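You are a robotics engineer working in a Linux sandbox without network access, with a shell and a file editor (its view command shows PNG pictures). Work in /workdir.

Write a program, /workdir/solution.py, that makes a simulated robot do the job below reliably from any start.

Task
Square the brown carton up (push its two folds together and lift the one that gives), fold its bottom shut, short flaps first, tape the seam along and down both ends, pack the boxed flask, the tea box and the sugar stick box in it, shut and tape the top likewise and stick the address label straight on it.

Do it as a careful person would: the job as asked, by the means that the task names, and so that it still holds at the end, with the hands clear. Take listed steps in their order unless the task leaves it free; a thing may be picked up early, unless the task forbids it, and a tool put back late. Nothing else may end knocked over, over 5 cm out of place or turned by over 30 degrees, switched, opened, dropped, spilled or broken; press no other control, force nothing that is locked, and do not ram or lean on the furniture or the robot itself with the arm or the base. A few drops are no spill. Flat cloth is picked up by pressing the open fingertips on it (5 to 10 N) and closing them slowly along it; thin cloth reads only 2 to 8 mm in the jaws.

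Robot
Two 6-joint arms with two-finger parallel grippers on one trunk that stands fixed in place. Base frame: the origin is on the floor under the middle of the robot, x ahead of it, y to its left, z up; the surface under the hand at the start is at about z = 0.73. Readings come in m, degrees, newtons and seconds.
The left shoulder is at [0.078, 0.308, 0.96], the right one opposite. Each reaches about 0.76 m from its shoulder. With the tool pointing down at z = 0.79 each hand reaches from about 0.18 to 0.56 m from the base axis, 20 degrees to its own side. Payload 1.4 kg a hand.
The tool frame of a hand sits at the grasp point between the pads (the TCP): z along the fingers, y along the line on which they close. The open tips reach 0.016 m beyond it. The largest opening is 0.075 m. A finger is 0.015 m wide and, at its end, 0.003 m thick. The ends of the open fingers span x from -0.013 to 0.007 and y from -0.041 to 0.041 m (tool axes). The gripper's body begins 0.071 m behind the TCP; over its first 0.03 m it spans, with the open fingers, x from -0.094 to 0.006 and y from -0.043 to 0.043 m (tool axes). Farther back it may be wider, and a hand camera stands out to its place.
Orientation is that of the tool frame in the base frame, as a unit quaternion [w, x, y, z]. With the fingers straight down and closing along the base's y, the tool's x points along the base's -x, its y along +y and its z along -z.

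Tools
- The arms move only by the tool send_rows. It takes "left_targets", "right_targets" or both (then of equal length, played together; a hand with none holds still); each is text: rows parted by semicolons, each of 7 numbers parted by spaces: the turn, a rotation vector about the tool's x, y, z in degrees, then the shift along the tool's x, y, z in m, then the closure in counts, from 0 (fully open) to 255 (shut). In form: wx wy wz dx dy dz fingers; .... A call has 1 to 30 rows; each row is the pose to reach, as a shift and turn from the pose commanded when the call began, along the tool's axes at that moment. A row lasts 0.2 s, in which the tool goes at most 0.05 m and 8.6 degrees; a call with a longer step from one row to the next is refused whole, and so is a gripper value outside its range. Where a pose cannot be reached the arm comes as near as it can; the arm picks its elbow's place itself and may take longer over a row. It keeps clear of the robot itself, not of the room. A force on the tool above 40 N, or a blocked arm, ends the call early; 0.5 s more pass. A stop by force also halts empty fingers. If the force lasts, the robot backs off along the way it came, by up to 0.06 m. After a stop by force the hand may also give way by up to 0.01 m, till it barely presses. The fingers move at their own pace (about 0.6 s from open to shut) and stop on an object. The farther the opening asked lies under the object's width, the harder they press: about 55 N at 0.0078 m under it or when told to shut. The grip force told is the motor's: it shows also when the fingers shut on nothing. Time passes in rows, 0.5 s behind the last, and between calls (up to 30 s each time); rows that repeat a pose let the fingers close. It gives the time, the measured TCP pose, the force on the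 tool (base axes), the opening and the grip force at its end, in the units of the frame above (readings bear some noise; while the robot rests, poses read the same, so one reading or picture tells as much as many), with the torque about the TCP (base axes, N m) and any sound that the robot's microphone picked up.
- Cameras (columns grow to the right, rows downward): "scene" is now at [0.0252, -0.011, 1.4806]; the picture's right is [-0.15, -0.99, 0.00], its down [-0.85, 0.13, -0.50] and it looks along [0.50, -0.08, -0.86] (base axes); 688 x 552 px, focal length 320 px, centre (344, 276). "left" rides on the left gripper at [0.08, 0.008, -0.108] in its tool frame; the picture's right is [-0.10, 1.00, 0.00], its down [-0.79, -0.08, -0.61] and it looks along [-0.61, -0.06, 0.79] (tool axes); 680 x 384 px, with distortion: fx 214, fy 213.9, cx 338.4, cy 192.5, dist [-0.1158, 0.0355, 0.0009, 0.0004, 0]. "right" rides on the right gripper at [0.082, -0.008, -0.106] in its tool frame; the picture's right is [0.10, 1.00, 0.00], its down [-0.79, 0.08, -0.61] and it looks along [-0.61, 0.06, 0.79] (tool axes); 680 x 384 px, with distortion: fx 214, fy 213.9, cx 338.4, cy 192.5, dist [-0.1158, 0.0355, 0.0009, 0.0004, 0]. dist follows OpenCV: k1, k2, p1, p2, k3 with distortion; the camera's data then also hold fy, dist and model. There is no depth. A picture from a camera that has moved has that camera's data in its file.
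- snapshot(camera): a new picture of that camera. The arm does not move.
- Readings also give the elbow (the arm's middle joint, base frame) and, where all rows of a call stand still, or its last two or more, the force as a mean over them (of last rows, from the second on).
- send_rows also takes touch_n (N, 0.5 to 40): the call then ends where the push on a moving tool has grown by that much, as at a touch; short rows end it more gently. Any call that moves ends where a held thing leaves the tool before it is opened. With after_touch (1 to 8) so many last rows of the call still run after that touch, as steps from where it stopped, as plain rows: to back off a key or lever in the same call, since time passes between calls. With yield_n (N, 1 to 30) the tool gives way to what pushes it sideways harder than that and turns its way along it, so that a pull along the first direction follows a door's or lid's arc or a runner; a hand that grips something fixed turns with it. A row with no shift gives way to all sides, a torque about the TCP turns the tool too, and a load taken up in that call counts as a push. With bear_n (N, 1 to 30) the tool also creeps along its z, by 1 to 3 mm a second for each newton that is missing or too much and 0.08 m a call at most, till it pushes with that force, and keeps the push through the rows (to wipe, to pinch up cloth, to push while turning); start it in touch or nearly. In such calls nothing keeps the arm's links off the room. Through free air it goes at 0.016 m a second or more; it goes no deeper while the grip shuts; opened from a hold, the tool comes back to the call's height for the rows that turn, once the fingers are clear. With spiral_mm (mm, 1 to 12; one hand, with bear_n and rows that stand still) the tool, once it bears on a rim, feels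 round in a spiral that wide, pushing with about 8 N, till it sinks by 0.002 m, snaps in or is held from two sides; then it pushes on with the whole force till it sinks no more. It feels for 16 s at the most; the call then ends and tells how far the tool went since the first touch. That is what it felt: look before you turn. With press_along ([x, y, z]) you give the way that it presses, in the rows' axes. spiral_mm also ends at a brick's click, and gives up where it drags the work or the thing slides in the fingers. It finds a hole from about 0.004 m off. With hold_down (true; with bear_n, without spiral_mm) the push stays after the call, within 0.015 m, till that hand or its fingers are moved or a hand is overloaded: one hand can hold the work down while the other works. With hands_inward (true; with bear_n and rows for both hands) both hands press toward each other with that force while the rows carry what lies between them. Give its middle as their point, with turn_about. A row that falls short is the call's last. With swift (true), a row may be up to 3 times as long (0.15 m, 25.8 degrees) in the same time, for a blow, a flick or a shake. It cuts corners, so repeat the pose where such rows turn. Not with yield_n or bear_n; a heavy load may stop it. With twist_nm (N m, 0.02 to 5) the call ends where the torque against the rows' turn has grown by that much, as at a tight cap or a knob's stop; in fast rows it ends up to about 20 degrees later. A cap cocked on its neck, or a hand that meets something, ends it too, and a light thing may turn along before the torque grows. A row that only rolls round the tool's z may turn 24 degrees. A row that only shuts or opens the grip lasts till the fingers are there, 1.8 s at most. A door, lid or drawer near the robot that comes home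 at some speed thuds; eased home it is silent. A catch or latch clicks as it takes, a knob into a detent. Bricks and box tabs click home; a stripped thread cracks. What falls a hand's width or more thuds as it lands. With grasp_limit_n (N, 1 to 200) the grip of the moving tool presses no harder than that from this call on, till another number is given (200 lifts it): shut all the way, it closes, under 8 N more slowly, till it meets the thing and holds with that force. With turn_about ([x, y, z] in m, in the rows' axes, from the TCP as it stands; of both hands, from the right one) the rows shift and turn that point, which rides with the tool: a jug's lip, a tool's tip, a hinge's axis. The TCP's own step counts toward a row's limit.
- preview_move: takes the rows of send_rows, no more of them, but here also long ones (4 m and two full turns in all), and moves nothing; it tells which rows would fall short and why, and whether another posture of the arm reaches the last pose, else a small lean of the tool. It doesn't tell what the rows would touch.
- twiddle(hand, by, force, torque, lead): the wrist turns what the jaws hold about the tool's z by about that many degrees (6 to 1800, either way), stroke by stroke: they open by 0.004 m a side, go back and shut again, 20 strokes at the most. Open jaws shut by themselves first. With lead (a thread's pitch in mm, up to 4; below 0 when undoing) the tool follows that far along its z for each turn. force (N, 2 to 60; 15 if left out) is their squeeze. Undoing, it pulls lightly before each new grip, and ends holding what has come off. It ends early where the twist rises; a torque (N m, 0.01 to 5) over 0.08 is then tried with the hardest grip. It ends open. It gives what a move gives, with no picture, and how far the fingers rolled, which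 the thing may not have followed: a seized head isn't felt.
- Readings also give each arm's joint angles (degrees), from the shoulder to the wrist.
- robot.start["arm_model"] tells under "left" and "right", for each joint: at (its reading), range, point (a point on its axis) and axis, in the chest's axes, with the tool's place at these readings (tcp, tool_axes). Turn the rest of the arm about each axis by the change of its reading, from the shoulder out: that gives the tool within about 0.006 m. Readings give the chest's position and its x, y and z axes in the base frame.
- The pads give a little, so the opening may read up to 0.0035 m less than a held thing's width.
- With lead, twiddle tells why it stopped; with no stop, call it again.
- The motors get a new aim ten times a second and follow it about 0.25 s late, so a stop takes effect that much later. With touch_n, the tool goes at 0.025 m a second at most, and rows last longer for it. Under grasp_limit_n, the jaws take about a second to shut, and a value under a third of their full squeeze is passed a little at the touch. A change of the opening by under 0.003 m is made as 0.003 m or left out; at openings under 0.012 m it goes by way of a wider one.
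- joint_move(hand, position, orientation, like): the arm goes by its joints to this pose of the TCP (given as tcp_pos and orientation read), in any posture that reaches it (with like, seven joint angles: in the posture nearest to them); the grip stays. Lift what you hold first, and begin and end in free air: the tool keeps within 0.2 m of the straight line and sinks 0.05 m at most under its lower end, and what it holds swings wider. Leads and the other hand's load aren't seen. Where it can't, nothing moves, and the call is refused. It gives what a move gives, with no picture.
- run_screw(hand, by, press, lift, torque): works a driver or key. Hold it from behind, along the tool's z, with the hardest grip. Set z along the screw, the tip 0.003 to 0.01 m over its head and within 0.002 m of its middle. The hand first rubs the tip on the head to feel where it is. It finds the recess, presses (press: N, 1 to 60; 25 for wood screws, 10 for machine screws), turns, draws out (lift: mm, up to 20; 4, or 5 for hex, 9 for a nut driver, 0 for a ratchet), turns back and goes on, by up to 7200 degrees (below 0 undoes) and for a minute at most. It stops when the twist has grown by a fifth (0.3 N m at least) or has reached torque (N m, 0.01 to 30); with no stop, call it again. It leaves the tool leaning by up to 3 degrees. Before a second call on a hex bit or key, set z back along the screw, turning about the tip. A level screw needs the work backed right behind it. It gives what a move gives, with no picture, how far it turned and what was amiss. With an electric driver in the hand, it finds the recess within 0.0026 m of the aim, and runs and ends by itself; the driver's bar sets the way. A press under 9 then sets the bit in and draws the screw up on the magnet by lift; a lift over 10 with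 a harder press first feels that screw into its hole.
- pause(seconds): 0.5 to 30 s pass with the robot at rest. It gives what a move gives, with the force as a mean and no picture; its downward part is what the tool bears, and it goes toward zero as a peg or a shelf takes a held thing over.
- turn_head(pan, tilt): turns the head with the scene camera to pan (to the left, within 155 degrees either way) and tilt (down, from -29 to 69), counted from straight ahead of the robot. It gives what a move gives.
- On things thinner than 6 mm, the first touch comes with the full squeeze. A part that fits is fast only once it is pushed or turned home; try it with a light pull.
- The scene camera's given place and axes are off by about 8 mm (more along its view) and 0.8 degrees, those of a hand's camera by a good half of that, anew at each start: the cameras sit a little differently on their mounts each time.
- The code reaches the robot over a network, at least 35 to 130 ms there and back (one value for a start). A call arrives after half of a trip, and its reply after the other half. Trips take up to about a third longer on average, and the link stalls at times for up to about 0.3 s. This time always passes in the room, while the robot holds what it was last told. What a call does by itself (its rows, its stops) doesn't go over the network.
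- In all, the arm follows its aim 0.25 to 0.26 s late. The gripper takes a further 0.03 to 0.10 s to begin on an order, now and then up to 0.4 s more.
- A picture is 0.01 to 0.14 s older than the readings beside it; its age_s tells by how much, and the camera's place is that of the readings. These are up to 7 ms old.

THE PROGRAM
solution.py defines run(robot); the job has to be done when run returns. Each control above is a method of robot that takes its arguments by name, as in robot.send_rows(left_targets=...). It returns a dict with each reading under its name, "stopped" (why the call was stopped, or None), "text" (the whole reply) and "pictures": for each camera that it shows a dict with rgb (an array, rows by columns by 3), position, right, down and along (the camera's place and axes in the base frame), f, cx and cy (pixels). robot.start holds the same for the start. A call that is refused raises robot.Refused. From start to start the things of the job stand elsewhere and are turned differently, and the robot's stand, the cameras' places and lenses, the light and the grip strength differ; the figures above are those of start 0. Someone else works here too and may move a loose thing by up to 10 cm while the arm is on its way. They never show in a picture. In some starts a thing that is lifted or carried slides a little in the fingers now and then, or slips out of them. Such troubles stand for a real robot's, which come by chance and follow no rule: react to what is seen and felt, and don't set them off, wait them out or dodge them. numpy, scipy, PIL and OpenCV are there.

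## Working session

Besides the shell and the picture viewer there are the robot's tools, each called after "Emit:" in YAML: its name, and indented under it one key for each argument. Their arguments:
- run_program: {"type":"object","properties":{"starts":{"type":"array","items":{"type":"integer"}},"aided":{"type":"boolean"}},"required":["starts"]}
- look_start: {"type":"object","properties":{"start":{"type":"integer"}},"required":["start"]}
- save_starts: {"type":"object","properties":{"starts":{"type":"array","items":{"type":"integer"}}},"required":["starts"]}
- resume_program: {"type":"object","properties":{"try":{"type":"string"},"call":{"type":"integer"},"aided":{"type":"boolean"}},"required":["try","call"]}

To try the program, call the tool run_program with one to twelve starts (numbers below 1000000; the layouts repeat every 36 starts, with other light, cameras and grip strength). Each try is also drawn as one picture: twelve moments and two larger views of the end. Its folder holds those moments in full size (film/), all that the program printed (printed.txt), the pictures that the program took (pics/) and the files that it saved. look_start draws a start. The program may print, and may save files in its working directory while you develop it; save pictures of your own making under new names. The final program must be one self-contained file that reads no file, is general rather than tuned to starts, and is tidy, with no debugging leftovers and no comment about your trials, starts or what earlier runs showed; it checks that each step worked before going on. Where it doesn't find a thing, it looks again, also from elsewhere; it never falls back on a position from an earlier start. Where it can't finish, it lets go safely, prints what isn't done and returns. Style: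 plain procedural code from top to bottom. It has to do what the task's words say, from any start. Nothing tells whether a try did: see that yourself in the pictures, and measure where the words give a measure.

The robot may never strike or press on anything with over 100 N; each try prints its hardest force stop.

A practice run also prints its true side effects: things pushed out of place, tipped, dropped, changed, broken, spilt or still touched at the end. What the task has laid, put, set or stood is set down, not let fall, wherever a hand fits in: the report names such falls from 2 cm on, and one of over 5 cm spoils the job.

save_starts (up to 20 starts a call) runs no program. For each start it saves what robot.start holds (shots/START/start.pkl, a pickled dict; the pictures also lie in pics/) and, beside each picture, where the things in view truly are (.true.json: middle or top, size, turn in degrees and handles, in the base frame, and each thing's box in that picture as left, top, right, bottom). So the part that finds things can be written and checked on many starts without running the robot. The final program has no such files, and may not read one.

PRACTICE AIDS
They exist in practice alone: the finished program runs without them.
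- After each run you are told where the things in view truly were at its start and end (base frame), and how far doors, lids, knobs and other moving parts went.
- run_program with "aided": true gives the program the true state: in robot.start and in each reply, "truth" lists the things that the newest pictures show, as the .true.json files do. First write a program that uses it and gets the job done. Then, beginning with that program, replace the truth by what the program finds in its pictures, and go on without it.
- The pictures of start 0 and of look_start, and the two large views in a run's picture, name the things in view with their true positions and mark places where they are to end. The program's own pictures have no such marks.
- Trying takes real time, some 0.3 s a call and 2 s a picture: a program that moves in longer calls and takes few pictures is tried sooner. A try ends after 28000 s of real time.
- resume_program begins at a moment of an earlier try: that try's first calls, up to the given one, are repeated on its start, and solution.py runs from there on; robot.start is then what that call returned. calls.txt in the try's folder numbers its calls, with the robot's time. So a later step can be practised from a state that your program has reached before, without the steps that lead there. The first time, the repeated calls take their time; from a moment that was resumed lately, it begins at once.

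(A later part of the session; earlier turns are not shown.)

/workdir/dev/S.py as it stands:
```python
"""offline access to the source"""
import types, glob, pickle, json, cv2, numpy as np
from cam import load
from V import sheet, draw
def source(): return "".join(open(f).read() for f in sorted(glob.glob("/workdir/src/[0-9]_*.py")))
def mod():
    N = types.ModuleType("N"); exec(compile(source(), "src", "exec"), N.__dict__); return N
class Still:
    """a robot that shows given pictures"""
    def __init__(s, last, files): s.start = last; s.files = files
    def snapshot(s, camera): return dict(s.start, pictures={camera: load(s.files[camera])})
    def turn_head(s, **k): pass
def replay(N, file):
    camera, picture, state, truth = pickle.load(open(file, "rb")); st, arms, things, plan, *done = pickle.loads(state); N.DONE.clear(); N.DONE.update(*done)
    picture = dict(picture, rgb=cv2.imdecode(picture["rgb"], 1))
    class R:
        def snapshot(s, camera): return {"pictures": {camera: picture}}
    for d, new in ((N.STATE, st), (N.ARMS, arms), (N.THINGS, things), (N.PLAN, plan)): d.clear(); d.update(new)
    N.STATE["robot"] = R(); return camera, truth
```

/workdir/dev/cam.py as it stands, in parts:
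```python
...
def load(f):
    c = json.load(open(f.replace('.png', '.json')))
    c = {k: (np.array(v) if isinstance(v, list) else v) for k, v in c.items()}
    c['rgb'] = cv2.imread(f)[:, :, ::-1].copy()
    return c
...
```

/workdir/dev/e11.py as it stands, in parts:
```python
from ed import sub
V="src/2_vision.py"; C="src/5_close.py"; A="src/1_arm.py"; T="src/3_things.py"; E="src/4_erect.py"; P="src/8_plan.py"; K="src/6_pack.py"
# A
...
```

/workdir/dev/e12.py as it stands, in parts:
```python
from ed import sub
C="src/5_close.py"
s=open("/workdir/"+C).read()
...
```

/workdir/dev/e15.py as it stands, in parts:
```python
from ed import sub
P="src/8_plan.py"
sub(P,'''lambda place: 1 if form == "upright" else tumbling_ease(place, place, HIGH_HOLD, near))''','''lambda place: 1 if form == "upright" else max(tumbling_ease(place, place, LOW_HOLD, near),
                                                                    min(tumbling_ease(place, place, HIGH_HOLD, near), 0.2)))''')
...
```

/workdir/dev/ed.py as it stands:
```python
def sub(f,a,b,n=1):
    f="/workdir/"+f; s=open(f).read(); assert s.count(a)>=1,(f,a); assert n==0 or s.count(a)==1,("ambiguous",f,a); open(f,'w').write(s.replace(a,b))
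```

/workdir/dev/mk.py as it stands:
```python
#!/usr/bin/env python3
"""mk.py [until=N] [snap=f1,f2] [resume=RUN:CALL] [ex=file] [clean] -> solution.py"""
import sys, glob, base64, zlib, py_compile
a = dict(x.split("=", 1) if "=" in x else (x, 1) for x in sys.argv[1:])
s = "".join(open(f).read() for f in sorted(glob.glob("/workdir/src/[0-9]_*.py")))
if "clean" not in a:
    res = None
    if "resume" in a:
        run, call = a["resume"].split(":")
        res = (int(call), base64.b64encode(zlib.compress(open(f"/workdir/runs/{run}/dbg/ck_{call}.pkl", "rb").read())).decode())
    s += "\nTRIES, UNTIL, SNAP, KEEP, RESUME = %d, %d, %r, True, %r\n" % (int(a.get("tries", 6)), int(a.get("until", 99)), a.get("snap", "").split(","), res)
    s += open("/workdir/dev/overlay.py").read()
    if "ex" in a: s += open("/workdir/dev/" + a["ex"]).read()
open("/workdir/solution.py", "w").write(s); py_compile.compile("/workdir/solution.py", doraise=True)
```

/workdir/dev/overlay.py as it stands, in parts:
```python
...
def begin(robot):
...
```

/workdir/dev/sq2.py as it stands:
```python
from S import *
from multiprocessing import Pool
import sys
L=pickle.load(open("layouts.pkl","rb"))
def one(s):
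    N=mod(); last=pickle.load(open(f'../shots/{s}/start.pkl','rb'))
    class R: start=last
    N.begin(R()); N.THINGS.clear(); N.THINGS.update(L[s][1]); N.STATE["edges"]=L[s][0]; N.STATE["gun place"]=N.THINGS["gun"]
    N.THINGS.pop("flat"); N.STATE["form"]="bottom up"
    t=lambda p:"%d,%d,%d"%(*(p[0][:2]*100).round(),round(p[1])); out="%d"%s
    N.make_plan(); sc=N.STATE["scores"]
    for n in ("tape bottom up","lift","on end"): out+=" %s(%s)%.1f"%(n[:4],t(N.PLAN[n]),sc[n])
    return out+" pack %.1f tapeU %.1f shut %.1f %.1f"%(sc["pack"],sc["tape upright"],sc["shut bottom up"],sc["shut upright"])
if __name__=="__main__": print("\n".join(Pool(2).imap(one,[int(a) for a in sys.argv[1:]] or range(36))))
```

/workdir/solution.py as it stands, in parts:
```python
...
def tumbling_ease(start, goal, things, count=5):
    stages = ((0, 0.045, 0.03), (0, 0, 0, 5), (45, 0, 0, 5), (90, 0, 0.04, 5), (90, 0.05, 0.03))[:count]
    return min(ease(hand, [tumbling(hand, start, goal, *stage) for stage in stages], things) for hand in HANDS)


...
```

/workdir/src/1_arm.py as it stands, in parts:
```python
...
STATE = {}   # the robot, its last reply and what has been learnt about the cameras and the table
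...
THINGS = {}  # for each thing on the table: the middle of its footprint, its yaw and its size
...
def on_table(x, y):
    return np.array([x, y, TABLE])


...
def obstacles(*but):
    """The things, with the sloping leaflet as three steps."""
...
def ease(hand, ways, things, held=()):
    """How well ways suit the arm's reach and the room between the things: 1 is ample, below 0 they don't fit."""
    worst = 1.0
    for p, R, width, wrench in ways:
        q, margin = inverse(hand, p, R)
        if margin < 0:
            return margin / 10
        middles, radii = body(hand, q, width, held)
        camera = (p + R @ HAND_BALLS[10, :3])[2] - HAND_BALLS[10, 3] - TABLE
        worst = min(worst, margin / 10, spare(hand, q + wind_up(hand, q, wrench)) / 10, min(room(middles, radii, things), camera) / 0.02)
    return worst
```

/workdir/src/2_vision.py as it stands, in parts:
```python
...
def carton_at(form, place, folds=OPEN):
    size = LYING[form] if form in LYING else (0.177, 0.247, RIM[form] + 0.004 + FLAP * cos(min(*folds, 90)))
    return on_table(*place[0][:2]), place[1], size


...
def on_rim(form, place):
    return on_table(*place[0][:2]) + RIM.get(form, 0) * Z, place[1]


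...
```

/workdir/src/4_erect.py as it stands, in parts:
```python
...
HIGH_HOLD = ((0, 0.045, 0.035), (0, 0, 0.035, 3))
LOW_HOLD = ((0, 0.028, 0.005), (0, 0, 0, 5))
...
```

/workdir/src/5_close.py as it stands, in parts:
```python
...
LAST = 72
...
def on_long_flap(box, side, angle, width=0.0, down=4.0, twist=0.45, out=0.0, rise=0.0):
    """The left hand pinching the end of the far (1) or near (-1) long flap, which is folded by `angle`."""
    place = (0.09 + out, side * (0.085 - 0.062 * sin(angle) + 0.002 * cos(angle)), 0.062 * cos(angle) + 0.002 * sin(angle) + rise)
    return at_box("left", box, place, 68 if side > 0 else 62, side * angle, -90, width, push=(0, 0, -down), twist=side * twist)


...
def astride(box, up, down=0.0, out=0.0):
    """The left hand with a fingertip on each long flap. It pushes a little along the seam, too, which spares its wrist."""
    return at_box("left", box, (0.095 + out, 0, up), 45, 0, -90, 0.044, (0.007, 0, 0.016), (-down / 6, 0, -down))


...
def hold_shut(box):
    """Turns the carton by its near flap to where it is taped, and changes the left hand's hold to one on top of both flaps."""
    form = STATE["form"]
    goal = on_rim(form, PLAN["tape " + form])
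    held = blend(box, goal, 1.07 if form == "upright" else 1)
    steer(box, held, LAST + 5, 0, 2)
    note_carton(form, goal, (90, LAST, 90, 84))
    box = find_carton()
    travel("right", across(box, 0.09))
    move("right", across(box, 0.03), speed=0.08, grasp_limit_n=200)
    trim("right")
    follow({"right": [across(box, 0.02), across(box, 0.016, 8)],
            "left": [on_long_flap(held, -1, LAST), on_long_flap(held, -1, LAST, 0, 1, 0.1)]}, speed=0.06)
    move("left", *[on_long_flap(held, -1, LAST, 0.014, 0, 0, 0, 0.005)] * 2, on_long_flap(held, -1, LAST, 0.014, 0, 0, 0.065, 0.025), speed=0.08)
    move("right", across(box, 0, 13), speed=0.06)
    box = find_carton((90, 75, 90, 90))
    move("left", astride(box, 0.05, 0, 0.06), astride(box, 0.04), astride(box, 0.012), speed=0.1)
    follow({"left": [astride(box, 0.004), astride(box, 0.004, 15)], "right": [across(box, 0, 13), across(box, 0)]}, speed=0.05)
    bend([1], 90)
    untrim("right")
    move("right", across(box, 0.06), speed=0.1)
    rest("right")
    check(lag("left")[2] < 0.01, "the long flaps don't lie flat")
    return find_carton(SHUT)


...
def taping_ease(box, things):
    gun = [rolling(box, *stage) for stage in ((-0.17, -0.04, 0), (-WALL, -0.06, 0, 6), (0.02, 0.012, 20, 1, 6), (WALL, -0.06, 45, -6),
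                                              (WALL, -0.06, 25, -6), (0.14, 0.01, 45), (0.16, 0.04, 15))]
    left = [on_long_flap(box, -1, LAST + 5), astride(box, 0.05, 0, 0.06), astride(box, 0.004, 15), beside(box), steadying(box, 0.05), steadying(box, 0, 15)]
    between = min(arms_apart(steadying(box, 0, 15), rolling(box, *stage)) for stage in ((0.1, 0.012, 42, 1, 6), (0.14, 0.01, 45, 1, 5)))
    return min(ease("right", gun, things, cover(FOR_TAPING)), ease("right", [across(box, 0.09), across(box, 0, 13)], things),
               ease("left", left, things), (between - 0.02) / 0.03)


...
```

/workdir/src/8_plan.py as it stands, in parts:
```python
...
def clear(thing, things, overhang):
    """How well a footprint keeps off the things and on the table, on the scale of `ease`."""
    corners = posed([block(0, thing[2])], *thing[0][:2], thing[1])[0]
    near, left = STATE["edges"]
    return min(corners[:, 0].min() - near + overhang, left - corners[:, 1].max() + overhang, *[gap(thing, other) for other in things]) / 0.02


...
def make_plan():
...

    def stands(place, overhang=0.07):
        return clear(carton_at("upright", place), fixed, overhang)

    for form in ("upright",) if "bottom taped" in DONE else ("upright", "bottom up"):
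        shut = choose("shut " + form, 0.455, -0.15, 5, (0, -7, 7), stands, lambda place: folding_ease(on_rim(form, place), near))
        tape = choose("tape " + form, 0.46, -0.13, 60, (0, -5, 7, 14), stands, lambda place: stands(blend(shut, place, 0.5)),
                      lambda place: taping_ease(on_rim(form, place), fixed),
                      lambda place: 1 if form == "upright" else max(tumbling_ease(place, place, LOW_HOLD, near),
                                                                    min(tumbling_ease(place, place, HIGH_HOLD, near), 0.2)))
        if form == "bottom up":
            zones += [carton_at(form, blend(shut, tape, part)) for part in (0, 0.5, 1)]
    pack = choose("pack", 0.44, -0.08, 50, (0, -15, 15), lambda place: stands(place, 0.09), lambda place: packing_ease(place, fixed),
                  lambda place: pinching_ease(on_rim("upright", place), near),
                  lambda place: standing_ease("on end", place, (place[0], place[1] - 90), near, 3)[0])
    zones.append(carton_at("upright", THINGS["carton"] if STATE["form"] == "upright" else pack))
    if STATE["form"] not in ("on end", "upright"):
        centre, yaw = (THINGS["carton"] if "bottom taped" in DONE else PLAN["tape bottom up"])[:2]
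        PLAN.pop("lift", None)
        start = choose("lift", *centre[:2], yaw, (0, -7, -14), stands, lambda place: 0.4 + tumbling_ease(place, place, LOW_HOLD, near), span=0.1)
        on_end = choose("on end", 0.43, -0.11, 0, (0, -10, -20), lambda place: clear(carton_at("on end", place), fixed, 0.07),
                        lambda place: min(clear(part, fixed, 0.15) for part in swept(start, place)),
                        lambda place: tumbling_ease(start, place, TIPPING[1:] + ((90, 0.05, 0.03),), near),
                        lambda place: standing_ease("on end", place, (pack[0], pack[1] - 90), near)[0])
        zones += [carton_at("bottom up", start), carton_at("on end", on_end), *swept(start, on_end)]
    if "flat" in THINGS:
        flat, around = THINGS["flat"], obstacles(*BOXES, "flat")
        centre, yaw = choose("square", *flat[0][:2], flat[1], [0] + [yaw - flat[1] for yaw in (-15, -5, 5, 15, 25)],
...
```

```bash
cd /workdir/dev; cat > e16.py <<'EOF'
from ed import sub
P="src/8_plan.py"
sub(P,'''max(tumbling_ease(place, place, LOW_HOLD, near),
                                                                    min(tumbling_ease(place, place, HIGH_HOLD, near), 0.2)))''','''tumbling_ease(place, place, HIGH_HOLD, near))''')
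sub("src/5_close.py","    left = [on_long_flap(box, -1, LAST + 5), astride(box, 0.05, 0, 0.06),","    left = [on_long_flap(box, -1, LAST + 5), on_long_flap(box, -1, LAST, 0.014, 0, 0, 0.06, 0.03), astride(box, 0.05, 0, 0.06),\n           ")
sub("src/5_close.py","on_long_flap(held, -1, LAST, 0.014, 0, 0, 0.065, 0.025)","on_long_flap(held, -1, LAST, 0.014, 0, 0, 0.06, 0.03)")
sub(P,"lambda place: 0.4 + tumbling_ease(place, place, LOW_HOLD, near), span=0.1)","lambda place: 0.3 + tumbling_ease(place, place, LOW_HOLD, near), span=0.1)")
EOF
python3 e16.py; export OMP_NUM_THREADS=1 OPENBLAS_NUM_THREADS=1; sed -i 's/for n in ("tape bottom up","lift","on end")/for n in ("tape bottom up","lift","on end","tape upright")/' sq2.py; python3 sq2.py 1 4 10 11 19 25 34 23; python3 dry.py 10 11 25 34; cd ..; python3 dev/mk.py; sed -n '1471p' solution.py | cut -c1-200
```

```text
1 tape(44,-13,67)0.6 lift(50,-13,67)0.8 on e(41,-11,0)0.8 tape(48,-13,55)0.5 pack 0.8 tapeU 0.5 shut 0.6 0.8
4 tape(44,-13,67)0.6 lift(50,-13,67)0.8 on e(41,-11,0)0.8 tape(46,-15,55)0.2 pack 0.8 tapeU 0.2 shut 0.6 0.8
10 tape(40,-15,74)0.5 lift(48,-15,74)0.8 on e(41,-11,0)0.8 tape(48,-15,67)-0.0 pack 0.8 tapeU -0.0 shut 0.8 0.8
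11 tape(40,-19,67)0.4 lift(40,-17,67)0.3 on e(39,-15,0)0.8 tape(36,-19,60)-0.1 pack 0.8 tapeU -0.1 shut 0.6 0.8
19 tape(44,-15,67)0.6 lift(50,-17,67)0.8 on e(35,-13,0)0.8 tape(46,-15,55)0.5 pack 0.8 tapeU 0.5 shut 0.6 0.8
25 tape(44,-15,67)0.6 lift(48,-21,67)0.7 on e(41,-13,0)0.8 tape(48,-15,67)-0.0 pack 0.8 tapeU -0.0 shut 0.6 0.8
34 tape(40,-15,74)0.5 lift(48,-15,74)0.8 on e(41,-11,0)0.8 tape(48,-15,67)-0.0 pack 0.8 tapeU -0.0 shut 0.6 0.8
23 tape(44,-13,67)0.6 lift(50,-13,67)0.8 on e(41,-11,0)0.8 tape(48,-15,67)-0.0 pack 0.8 tapeU -0.0 shut 0.6 0.8
10 45s sRtLfLgRgRgRgR plan tau0 tab5 pa1 sq(36 -25 5) sh(37 -14 5) ta(40 -14 74) on(41 -10 0) pa(40 -5 35); lab 0.8 start_strip:1559 rhits leaflet -63; mount_edge:1581 rhits leaflet -13; end_strip:1628 rreach 0
11 45s sLfLgRgRgRgR plan tau-1 tab4 li3 sq(41 -16 15) sh(43 -12 5) ta(40 -19 67) on(39 -14 0) pa(40 -5 35); lab 0.8 lay_on_end:1271 rreach -1; lay_on_end:1271 rtrunk -22; steer:1403 lreach -1; steer:1403 ltrunk -53; hold_shut:1469 ltrunk -49; run_strip:1602 ltrunk -25; end_strip:1620 rtrunk -25; end_strip:1628 rreach 0; stick_label:1844 ltrunk -35
25 50s sLfLtLgRgRgRgR plan tau0 sqe2 pa-1 sq(44 -9 15) sh(43 -12 5) ta(44 -14 67) on(41 -12 0) pa(40 -5 35); lab 0.8 start_strip:1557 rhits leaflet -59; mount_edge:1581 rhits leaflet -6; end_strip:1628 rreach 0
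34 58s sLfLgRgRgRgR plan tau0 tab5 pa2 sq(40 -15 15) sh(43 -12 5) ta(40 -14 74) on(41 -10 0) pa(40 -5 35); lab 0.8 start_strip:1559 rhits leaflet -67; mount_edge:1581 rhits leaflet -14; end_strip:1628 rreach 0
    move("left", *[on_long_flap(held, -1, LAST, 0.014, 0, 0, 0, 0.005)] * 2, on_long_flap(held, -1, LAST, 0.014, 0, 0, 0.06, 0.03), speed=0.08)
```

```bash
cd /workdir/dev; cat > e17.py <<'EOF'
from ed import sub
sub("src/1_arm.py",'''        if margin < 0:
            return margin / 10
''','''        if margin < -10:
            return margin / 10
''')
sub("src/5_close.py","0.014, 0, 0, 0.06, 0.03)","0.014, 0, 0, 0.045, 0.02)",0)
EOF
python3 e17.py; export OMP_NUM_THREADS=1 OPENBLAS_NUM_THREADS=1; cat > q2.py <<'EOF'
from S import *
from multiprocessing import Pool
import sys
L=pickle.load(open("layouts.pkl","rb"))
def one(s):
    N=mod(); last=pickle.load(open(f'../shots/{s}/start.pkl','rb'))
    class R: start=last
    N.begin(R()); N.THINGS.clear(); N.THINGS.update(L[s][1]); N.STATE["edges"]=L[s][0]
    fixed=N.obstacles(*N.BOXES,"flat","carton","gun"); res=[]
    for x in np.arange(.40,.521,.01):
        for y in np.arange(-.25,-.03,.02):
            for w in (48,52,56,60,67,74):
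                p=(N.on_table(x,y),w); v=N.clear(N.carton_at("upright",p),fixed,.07)
                if v>0: res.append((min(v,N.taping_ease(N.on_rim("upright",p),fixed)),x,y,w))
    res.sort(reverse=True); out="%d "%s+" ".join("%.2f(%.0f,%.0f,%d)"%(v,100*x,100*y,w) for v,x,y,w in res[:5])
    v,x,y,w=res[0]; e=N.ease; det=[]
    def ease(h,ways,*a):
        det.append(h[0]+" "+" ".join("%.1f"%e(h,[q],*a) for q in ways)); return 1
    N.ease=ease; b=N.taping_ease(N.on_rim("upright",(N.on_table(x,y),w)),fixed)
    return out+"\n    "+" | ".join(det)+" between %.1f"%b
if __name__=="__main__": print("\n".join(Pool(2).imap(one,[int(a) for a in sys.argv[1:]])))
EOF
python3 q2.py 1 4 10 11 16 23 25 34
```

```text
1 0.63(49,-13,60) 0.61(48,-13,56) 0.58(45,-17,56) 0.58(47,-15,60) 0.53(46,-15,56)
    r 0.7 1.0 1.0 1.0 1.0 1.0 1.0 | r 1.0 1.0 | l 0.6 0.8 1.0 1.0 1.0 0.6 1.0 between 1.0
4 0.58(45,-17,56) 0.44(46,-15,52) 0.44(46,-13,52) 0.26(46,-11,52) 0.23(44,-17,56)
    r 0.7 1.0 1.0 0.6 1.0 0.6 1.0 | r 1.0 1.0 | l 0.6 0.8 1.0 1.0 1.0 0.6 1.0 between 0.9
10 -0.12(43,-19,52) -0.15(45,-15,48) -0.17(44,-15,48) -0.17(44,-13,48) -0.17(44,-17,48)
    r 0.4 1.0 1.0 0.1 1.0 -0.1 1.0 | r 1.0 1.0 | l 0.7 0.2 1.0 1.0 1.0 0.1 1.0 between 0.7
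11 -0.12(43,-19,52) -0.17(44,-15,48) -0.17(44,-13,48) -0.17(44,-17,48) -0.21(45,-15,48)
    r 0.6 1.0 1.0 0.1 1.0 -0.1 1.0 | r 1.0 1.0 | l 0.7 0.2 1.0 1.0 1.0 0.1 1.0 between 0.7
16 0.10(45,-13,48) 0.03(45,-15,48) 0.01(45,-11,52) 0.01(46,-11,48) -0.03(46,-9,48)
    r 0.3 1.0 1.0 0.3 1.0 0.1 1.0 | r 1.0 1.0 | l 0.5 0.7 1.0 1.0 1.0 1.0 1.0 between 0.1
23 0.10(45,-13,48) 0.06(45,-15,48) -0.03(46,-9,48) -0.09(45,-11,52) -0.12(43,-19,52)
    r 0.2 1.0 1.0 0.3 1.0 0.1 1.0 | r 1.0 1.0 | l 0.5 0.7 1.0 1.0 1.0 1.0 1.0 between 0.1
25 0.23(44,-17,56) 0.15(45,-17,56) 0.10(45,-13,48) 0.06(45,-15,48) 0.04(46,-15,52)
    r 0.6 1.0 1.0 0.5 1.0 0.2 1.0 | r 1.0 1.0 | l 0.5 0.3 1.0 1.0 1.0 1.0 1.0 between 1.0
34 -0.56(45,-7,48) -0.61(45,-5,48) -0.67(43,-13,48) -0.67(43,-15,48) -0.68(45,-5,52)
    r -0.5 1.0 1.0 -0.5 1.0 -0.6 1.0 | r 1.0 1.0 | l 0.0 0.4 1.0 1.0 1.0 1.0 1.0 between 0.0
```

```bash
cd /workdir; ls; ls src dev; wc -l src/*
```

```text
__pycache__
dev
pics
runs
shots
solution.py
src
start0
v
dev:
S.py
V.py
base.py
build.sh
build2.sh
cam.py
cams.pkl
close.py
coll.py
colours.py
dbg.py
dbg2.py
dry.py
e1.py
e11.py
e12.py
e13.py
e14.py
e15.py
e16.py
e17.py
ed.py
ex1.py
ex10.py
ex11.py
ex12.py
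ex13.py
ex14.py
ex15.py
ex16.py
ex17.py
ex18.py
ex19.py
ex2.py
ex20.py
ex21.py
ex22.py
ex23.py
ex24.py
ex25.py
ex26.py
ex27.py
ex28.py
ex29.py
ex3.py
ex30.py
ex31.py
ex32.py
ex33.py
ex34.py
ex35.py
ex36.py
ex37.py
ex38.py
ex39.py
ex4.py
ex40.py
ex41.py
ex42.py
ex5.py
ex6.py
ex7.py
ex8.py
ex9.py
fc.py
ff.py
fingers.py
fingers2.py
flaps.py
flip.py
ft.py
fttrue.py
gun.py
gun2.py
handerr.py
handerr2.py
held.py
held2.py
held3.py
held4.py
hold.py
hold2.py
kin.py
label.py
layouts.pkl
layouts.py
lg.py
lookat.py
mk.py
mock.py
mont.py
motion.py
motion2.py
off.py
overlay.py
pack.py
plate.py
q1.py
q2.py
rc.py
scan.py
sq.py
sq2.py
starterr.py
steps.py
steps2.py
steps3.py
steps4.py
steps5.py
steps6.py
t.py
t1.py
t2.py
t3.py
t4.py
tape.py
tp.py
truecam.py
vis.py
wall_scan.py
x1.py
x2.py
x3.py

src:
1_arm.py
2_vision.py
3_things.py
4_erect.py
5_close.py
6_pack.py
7_label.py
8_plan.py
9_run.py
   429 src/1_arm.py
   479 src/2_vision.py
   156 src/3_things.py
   223 src/4_erect.py
   418 src/5_close.py
    67 src/6_pack.py
    83 src/7_label.py
   142 src/8_plan.py
    63 src/9_run.py
  2060 total
```

```bash
cd /workdir; cat src/8_plan.py
```

```text
# ---------------------------------------------------------------- where the work is done

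def clear(thing, things, overhang):
    """How well a footprint keeps off the things and on the table, on the scale of `ease`."""
    corners = posed([block(0, thing[2])], *thing[0][:2], thing[1])[0]
    near, left = STATE["edges"]
    return min(corners[:, 0].min() - near + overhang, left - corners[:, 1].max() + overhang, *[gap(thing, other) for other in things]) / 0.02


def choose(stage, x, y, yaw, turns, *ratings, span=0.12):
    """Plans a stage at the place near a nominal one whose worst rating is best. A place chosen before is preferred."""
    steps = np.arange(-span, span + 0.001, 0.02)
    options = [(np.hypot(dx, dy) / 0.4 + abs(more) / 100, (on_table(x + dx, y + dy), yaw + more)) for dx in steps for dy in steps for more in turns]
    if stage in PLAN:
        options.append((np.hypot(*(PLAN[stage][0][:2] - (x, y))) / 0.4 - 0.3, PLAN[stage]))
    score = -np.inf
    for cost, place in sorted(options, key=lambda option: option[0]):
        value = 0.8
        for rating in ratings:
            if value - cost > score:
                value = min(value, rating(place))
        if value - cost > score:
            PLAN[stage], score = place, value - cost
            STATE.setdefault("scores", {})[stage] = value
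    return PLAN[stage]


def squaring_zone(flat):
    return flat[0] + 0.055 * heading(flat[1] + 90), flat[1], (0.273, SPAN + 0.11, 0.18)


def make_plan():
    """Chooses the places, given the things that stay where they are. Returns the footprints that the boxes have to keep off."""
    fixed, zones = obstacles(*BOXES, "flat", "carton", "gun"), []
    choose("gun", 0.42, -0.5, 65, (0, -10, 10, -20), lambda place: clear((*place, (0.2, 0.1, 0.06)), fixed, 0.015),
           lambda place: grasp_ease("right", FOR_TAPING, place, fixed), lambda place: gun_grasp(STATE["gun place"], place, fixed)[0])
    near = fixed + [(*PLAN["gun"], (0.307, 0.125, 0.058))]

    def stands(place, overhang=0.07):
        return clear(carton_at("upright", place), fixed, overhang)

    for form in ("upright",) if "bottom taped" in DONE else ("upright", "bottom up"):
        shut = choose("shut " + form, 0.455, -0.15, 5, (0, -7, 7), stands, lambda place: folding_ease(on_rim(form, place), near))
        tape = choose("tape " + form, 0.46, -0.13, 60, (0, -5, 7, 14), stands, lambda place: stands(blend(shut, place, 0.5)),
                      lambda place: taping_ease(on_rim(form, place), fixed),
                      lambda place: 1 if form == "upright" else tumbling_ease(place, place, HIGH_HOLD, near))
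        if form == "bottom up":
            zones += [carton_at(form, blend(shut, tape, part)) for part in (0, 0.5, 1)]
    pack = choose("pack", 0.44, -0.08, 50, (0, -15, 15), lambda place: stands(place, 0.09), lambda place: packing_ease(place, fixed),
                  lambda place: pinching_ease(on_rim("upright", place), near),
                  lambda place: standing_ease("on end", place, (place[0], place[1] - 90), near, 3)[0])
    zones.append(carton_at("upright", THINGS["carton"] if STATE["form"] == "upright" else pack))
    if STATE["form"] not in ("on end", "upright"):
        centre, yaw = (THINGS["carton"] if "bottom taped" in DONE else PLAN["tape bottom up"])[:2]
        PLAN.pop("lift", None)
        start = choose("lift", *centre[:2], yaw, (0, -7, -14), stands, lambda place: 0.3 + tumbling_ease(place, place, LOW_HOLD, near), span=0.1)
        on_end = choose("on end", 0.43, -0.11, 0, (0, -10, -20), lambda place: clear(carton_at("on end", place), fixed, 0.07),
                        lambda place: min(clear(part, fixed, 0.15) for part in swept(start, place)),
                        lambda place: tumbling_ease(start, place, TIPPING[1:] + ((90, 0.05, 0.03),), near),
                        lambda place: standing_ease("on end", place, (pack[0], pack[1] - 90), near)[0])
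        zones += [carton_at("bottom up", start), carton_at("on end", on_end), *swept(start, on_end)]
    if "flat" in THINGS:
        flat, around = THINGS["flat"], obstacles(*BOXES, "flat")
        centre, yaw = choose("square", *flat[0][:2], flat[1], [0] + [yaw - flat[1] for yaw in (-15, -5, 5, 15, 25)],
                             lambda place: clear(squaring_zone(place), around, 0.08), lambda place: squaring_ease(place, around),
                             lambda place: standing_ease("lying", tube_of(place), PLAN["shut bottom up"], around)[0],
                             lambda place: 1 if abs(place[1] - flat[1]) < 4 else turning_ease((place, (place[0], flat[1])), around) + 0.3, span=0.16)
        zones += [flat, squaring_zone((centre, yaw)), (centre + (SPAN / 2 + 0.07) * heading(yaw + 90), yaw, (0.2, 0.14, 0.1))]
    if "top taped" in DONE:
        centre, yaw, _ = THINGS["carton"]
        choose("label", *centre[:2], yaw, (0,), stands, lambda place: labelling_ease(place, fixed), span=0.16)
    return zones


def parked(name, things, zones):
    """How well a box keeps out of the way and lies ready for packing."""
    others = [thing for other, thing in things.items() if other not in (name, "flat", "carton")]
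    room_left = min(clear(things[name], zones + others, 0.025), 1)
    return room_left if room_left < 0 else min(room_left, packing_yaw(name, {**dict(enumerate(others)), name: things[name], "carton": zones_carton(zones)})[0])


def zones_carton(zones):
    return carton_at("upright", THINGS["carton"] if STATE["form"] == "upright" else PLAN["pack"])


def shifting_grasp(name, goal, things):
    """The best hand, grasp and pair of yaws to take a box from where it lies to a goal."""
    others = [thing for other, thing in things.items() if other != name]
    options = []
    for hand in HANDS:
        for pitch, ahead in ((70, 0), (85, 0), (55, 0), (45, -0.03)):
            grasp = box_grasp(name, pitch, ahead)
            ends = [max((grasp_ease(hand, grasp, (place[0], yaw), others), yaw) for yaw in (wrap(place[1]), wrap(place[1] + 180)))
                    for place in (things[name], goal)]
            options.append((min(ends[0][0], ends[1][0]), hand, grasp, ends[0][1], ends[1][1]))
            if options[-1][0] > 0.6:
                return options[-1]
    return max(options, key=lambda option: option[0])


def parking_moves(zones):
    """A few moves after which all boxes that lie on the table are well parked."""
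    names = [name for name in BOXES if name in THINGS]
    near, left = STATE["edges"]
    chance, best, score = np.random.default_rng(0), [], min([parked(name, THINGS, zones) for name in names] + [1])
    for _ in range(60):
        if score > 0.25 - 0.15 * len(best):
            break
        things, moves, worst = dict(THINGS), [], 1
        for name in chance.permutation(names):
            if parked(name, things, zones) < 0.3 or chance.random() < 0.2:
                spots = [(on_table(*chance.uniform((near + 0.04, 0.05), (0.6, min(left - 0.03, 0.42)))), chance.uniform(-100, 20), things[name][2]) for _ in range(80)]
                goal = max(spots, key=lambda spot: parked(name, {**things, name: spot}, zones) - apart(spot, things[name]))
                rating, *shift = shifting_grasp(name, goal, things)
                things[name], worst = goal, min(worst, rating + 0.3)
                moves.append((goal, *shift))
        value = min(worst, *[parked(name, things, zones) for name in names]) - 0.15 * len(moves)
        if value > score:
            best, score = moves, value
    STATE.setdefault("scores", {})["park"] = score
    return best


def prepare(*needed):
    """Looks at the table, plans the places and moves boxes that are in the way."""
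    if "carton" in THINGS:
        find_carton()
    survey(*needed, *[name for name in BOXES if name not in DONE])
    for name in BOXES:
        if name in THINGS and STATE["form"] == "upright" and gap((THINGS[name][0], 0, (0, 0)), THINGS["carton"]) < 0:
            del THINGS[name]
            DONE.add(name)
    moves = parking_moves(make_plan())
    for goal, hand, grasp, yaw, goal_yaw in moves:
        rest(*[other for other in HANDS if other != hand])
        pick_up(hand, grasp, yaw)
        put_down(hand, (goal[0], goal_yaw))
    if moves:
        rest(*HANDS)
        survey(*[name for name in needed if name not in DONE])
```

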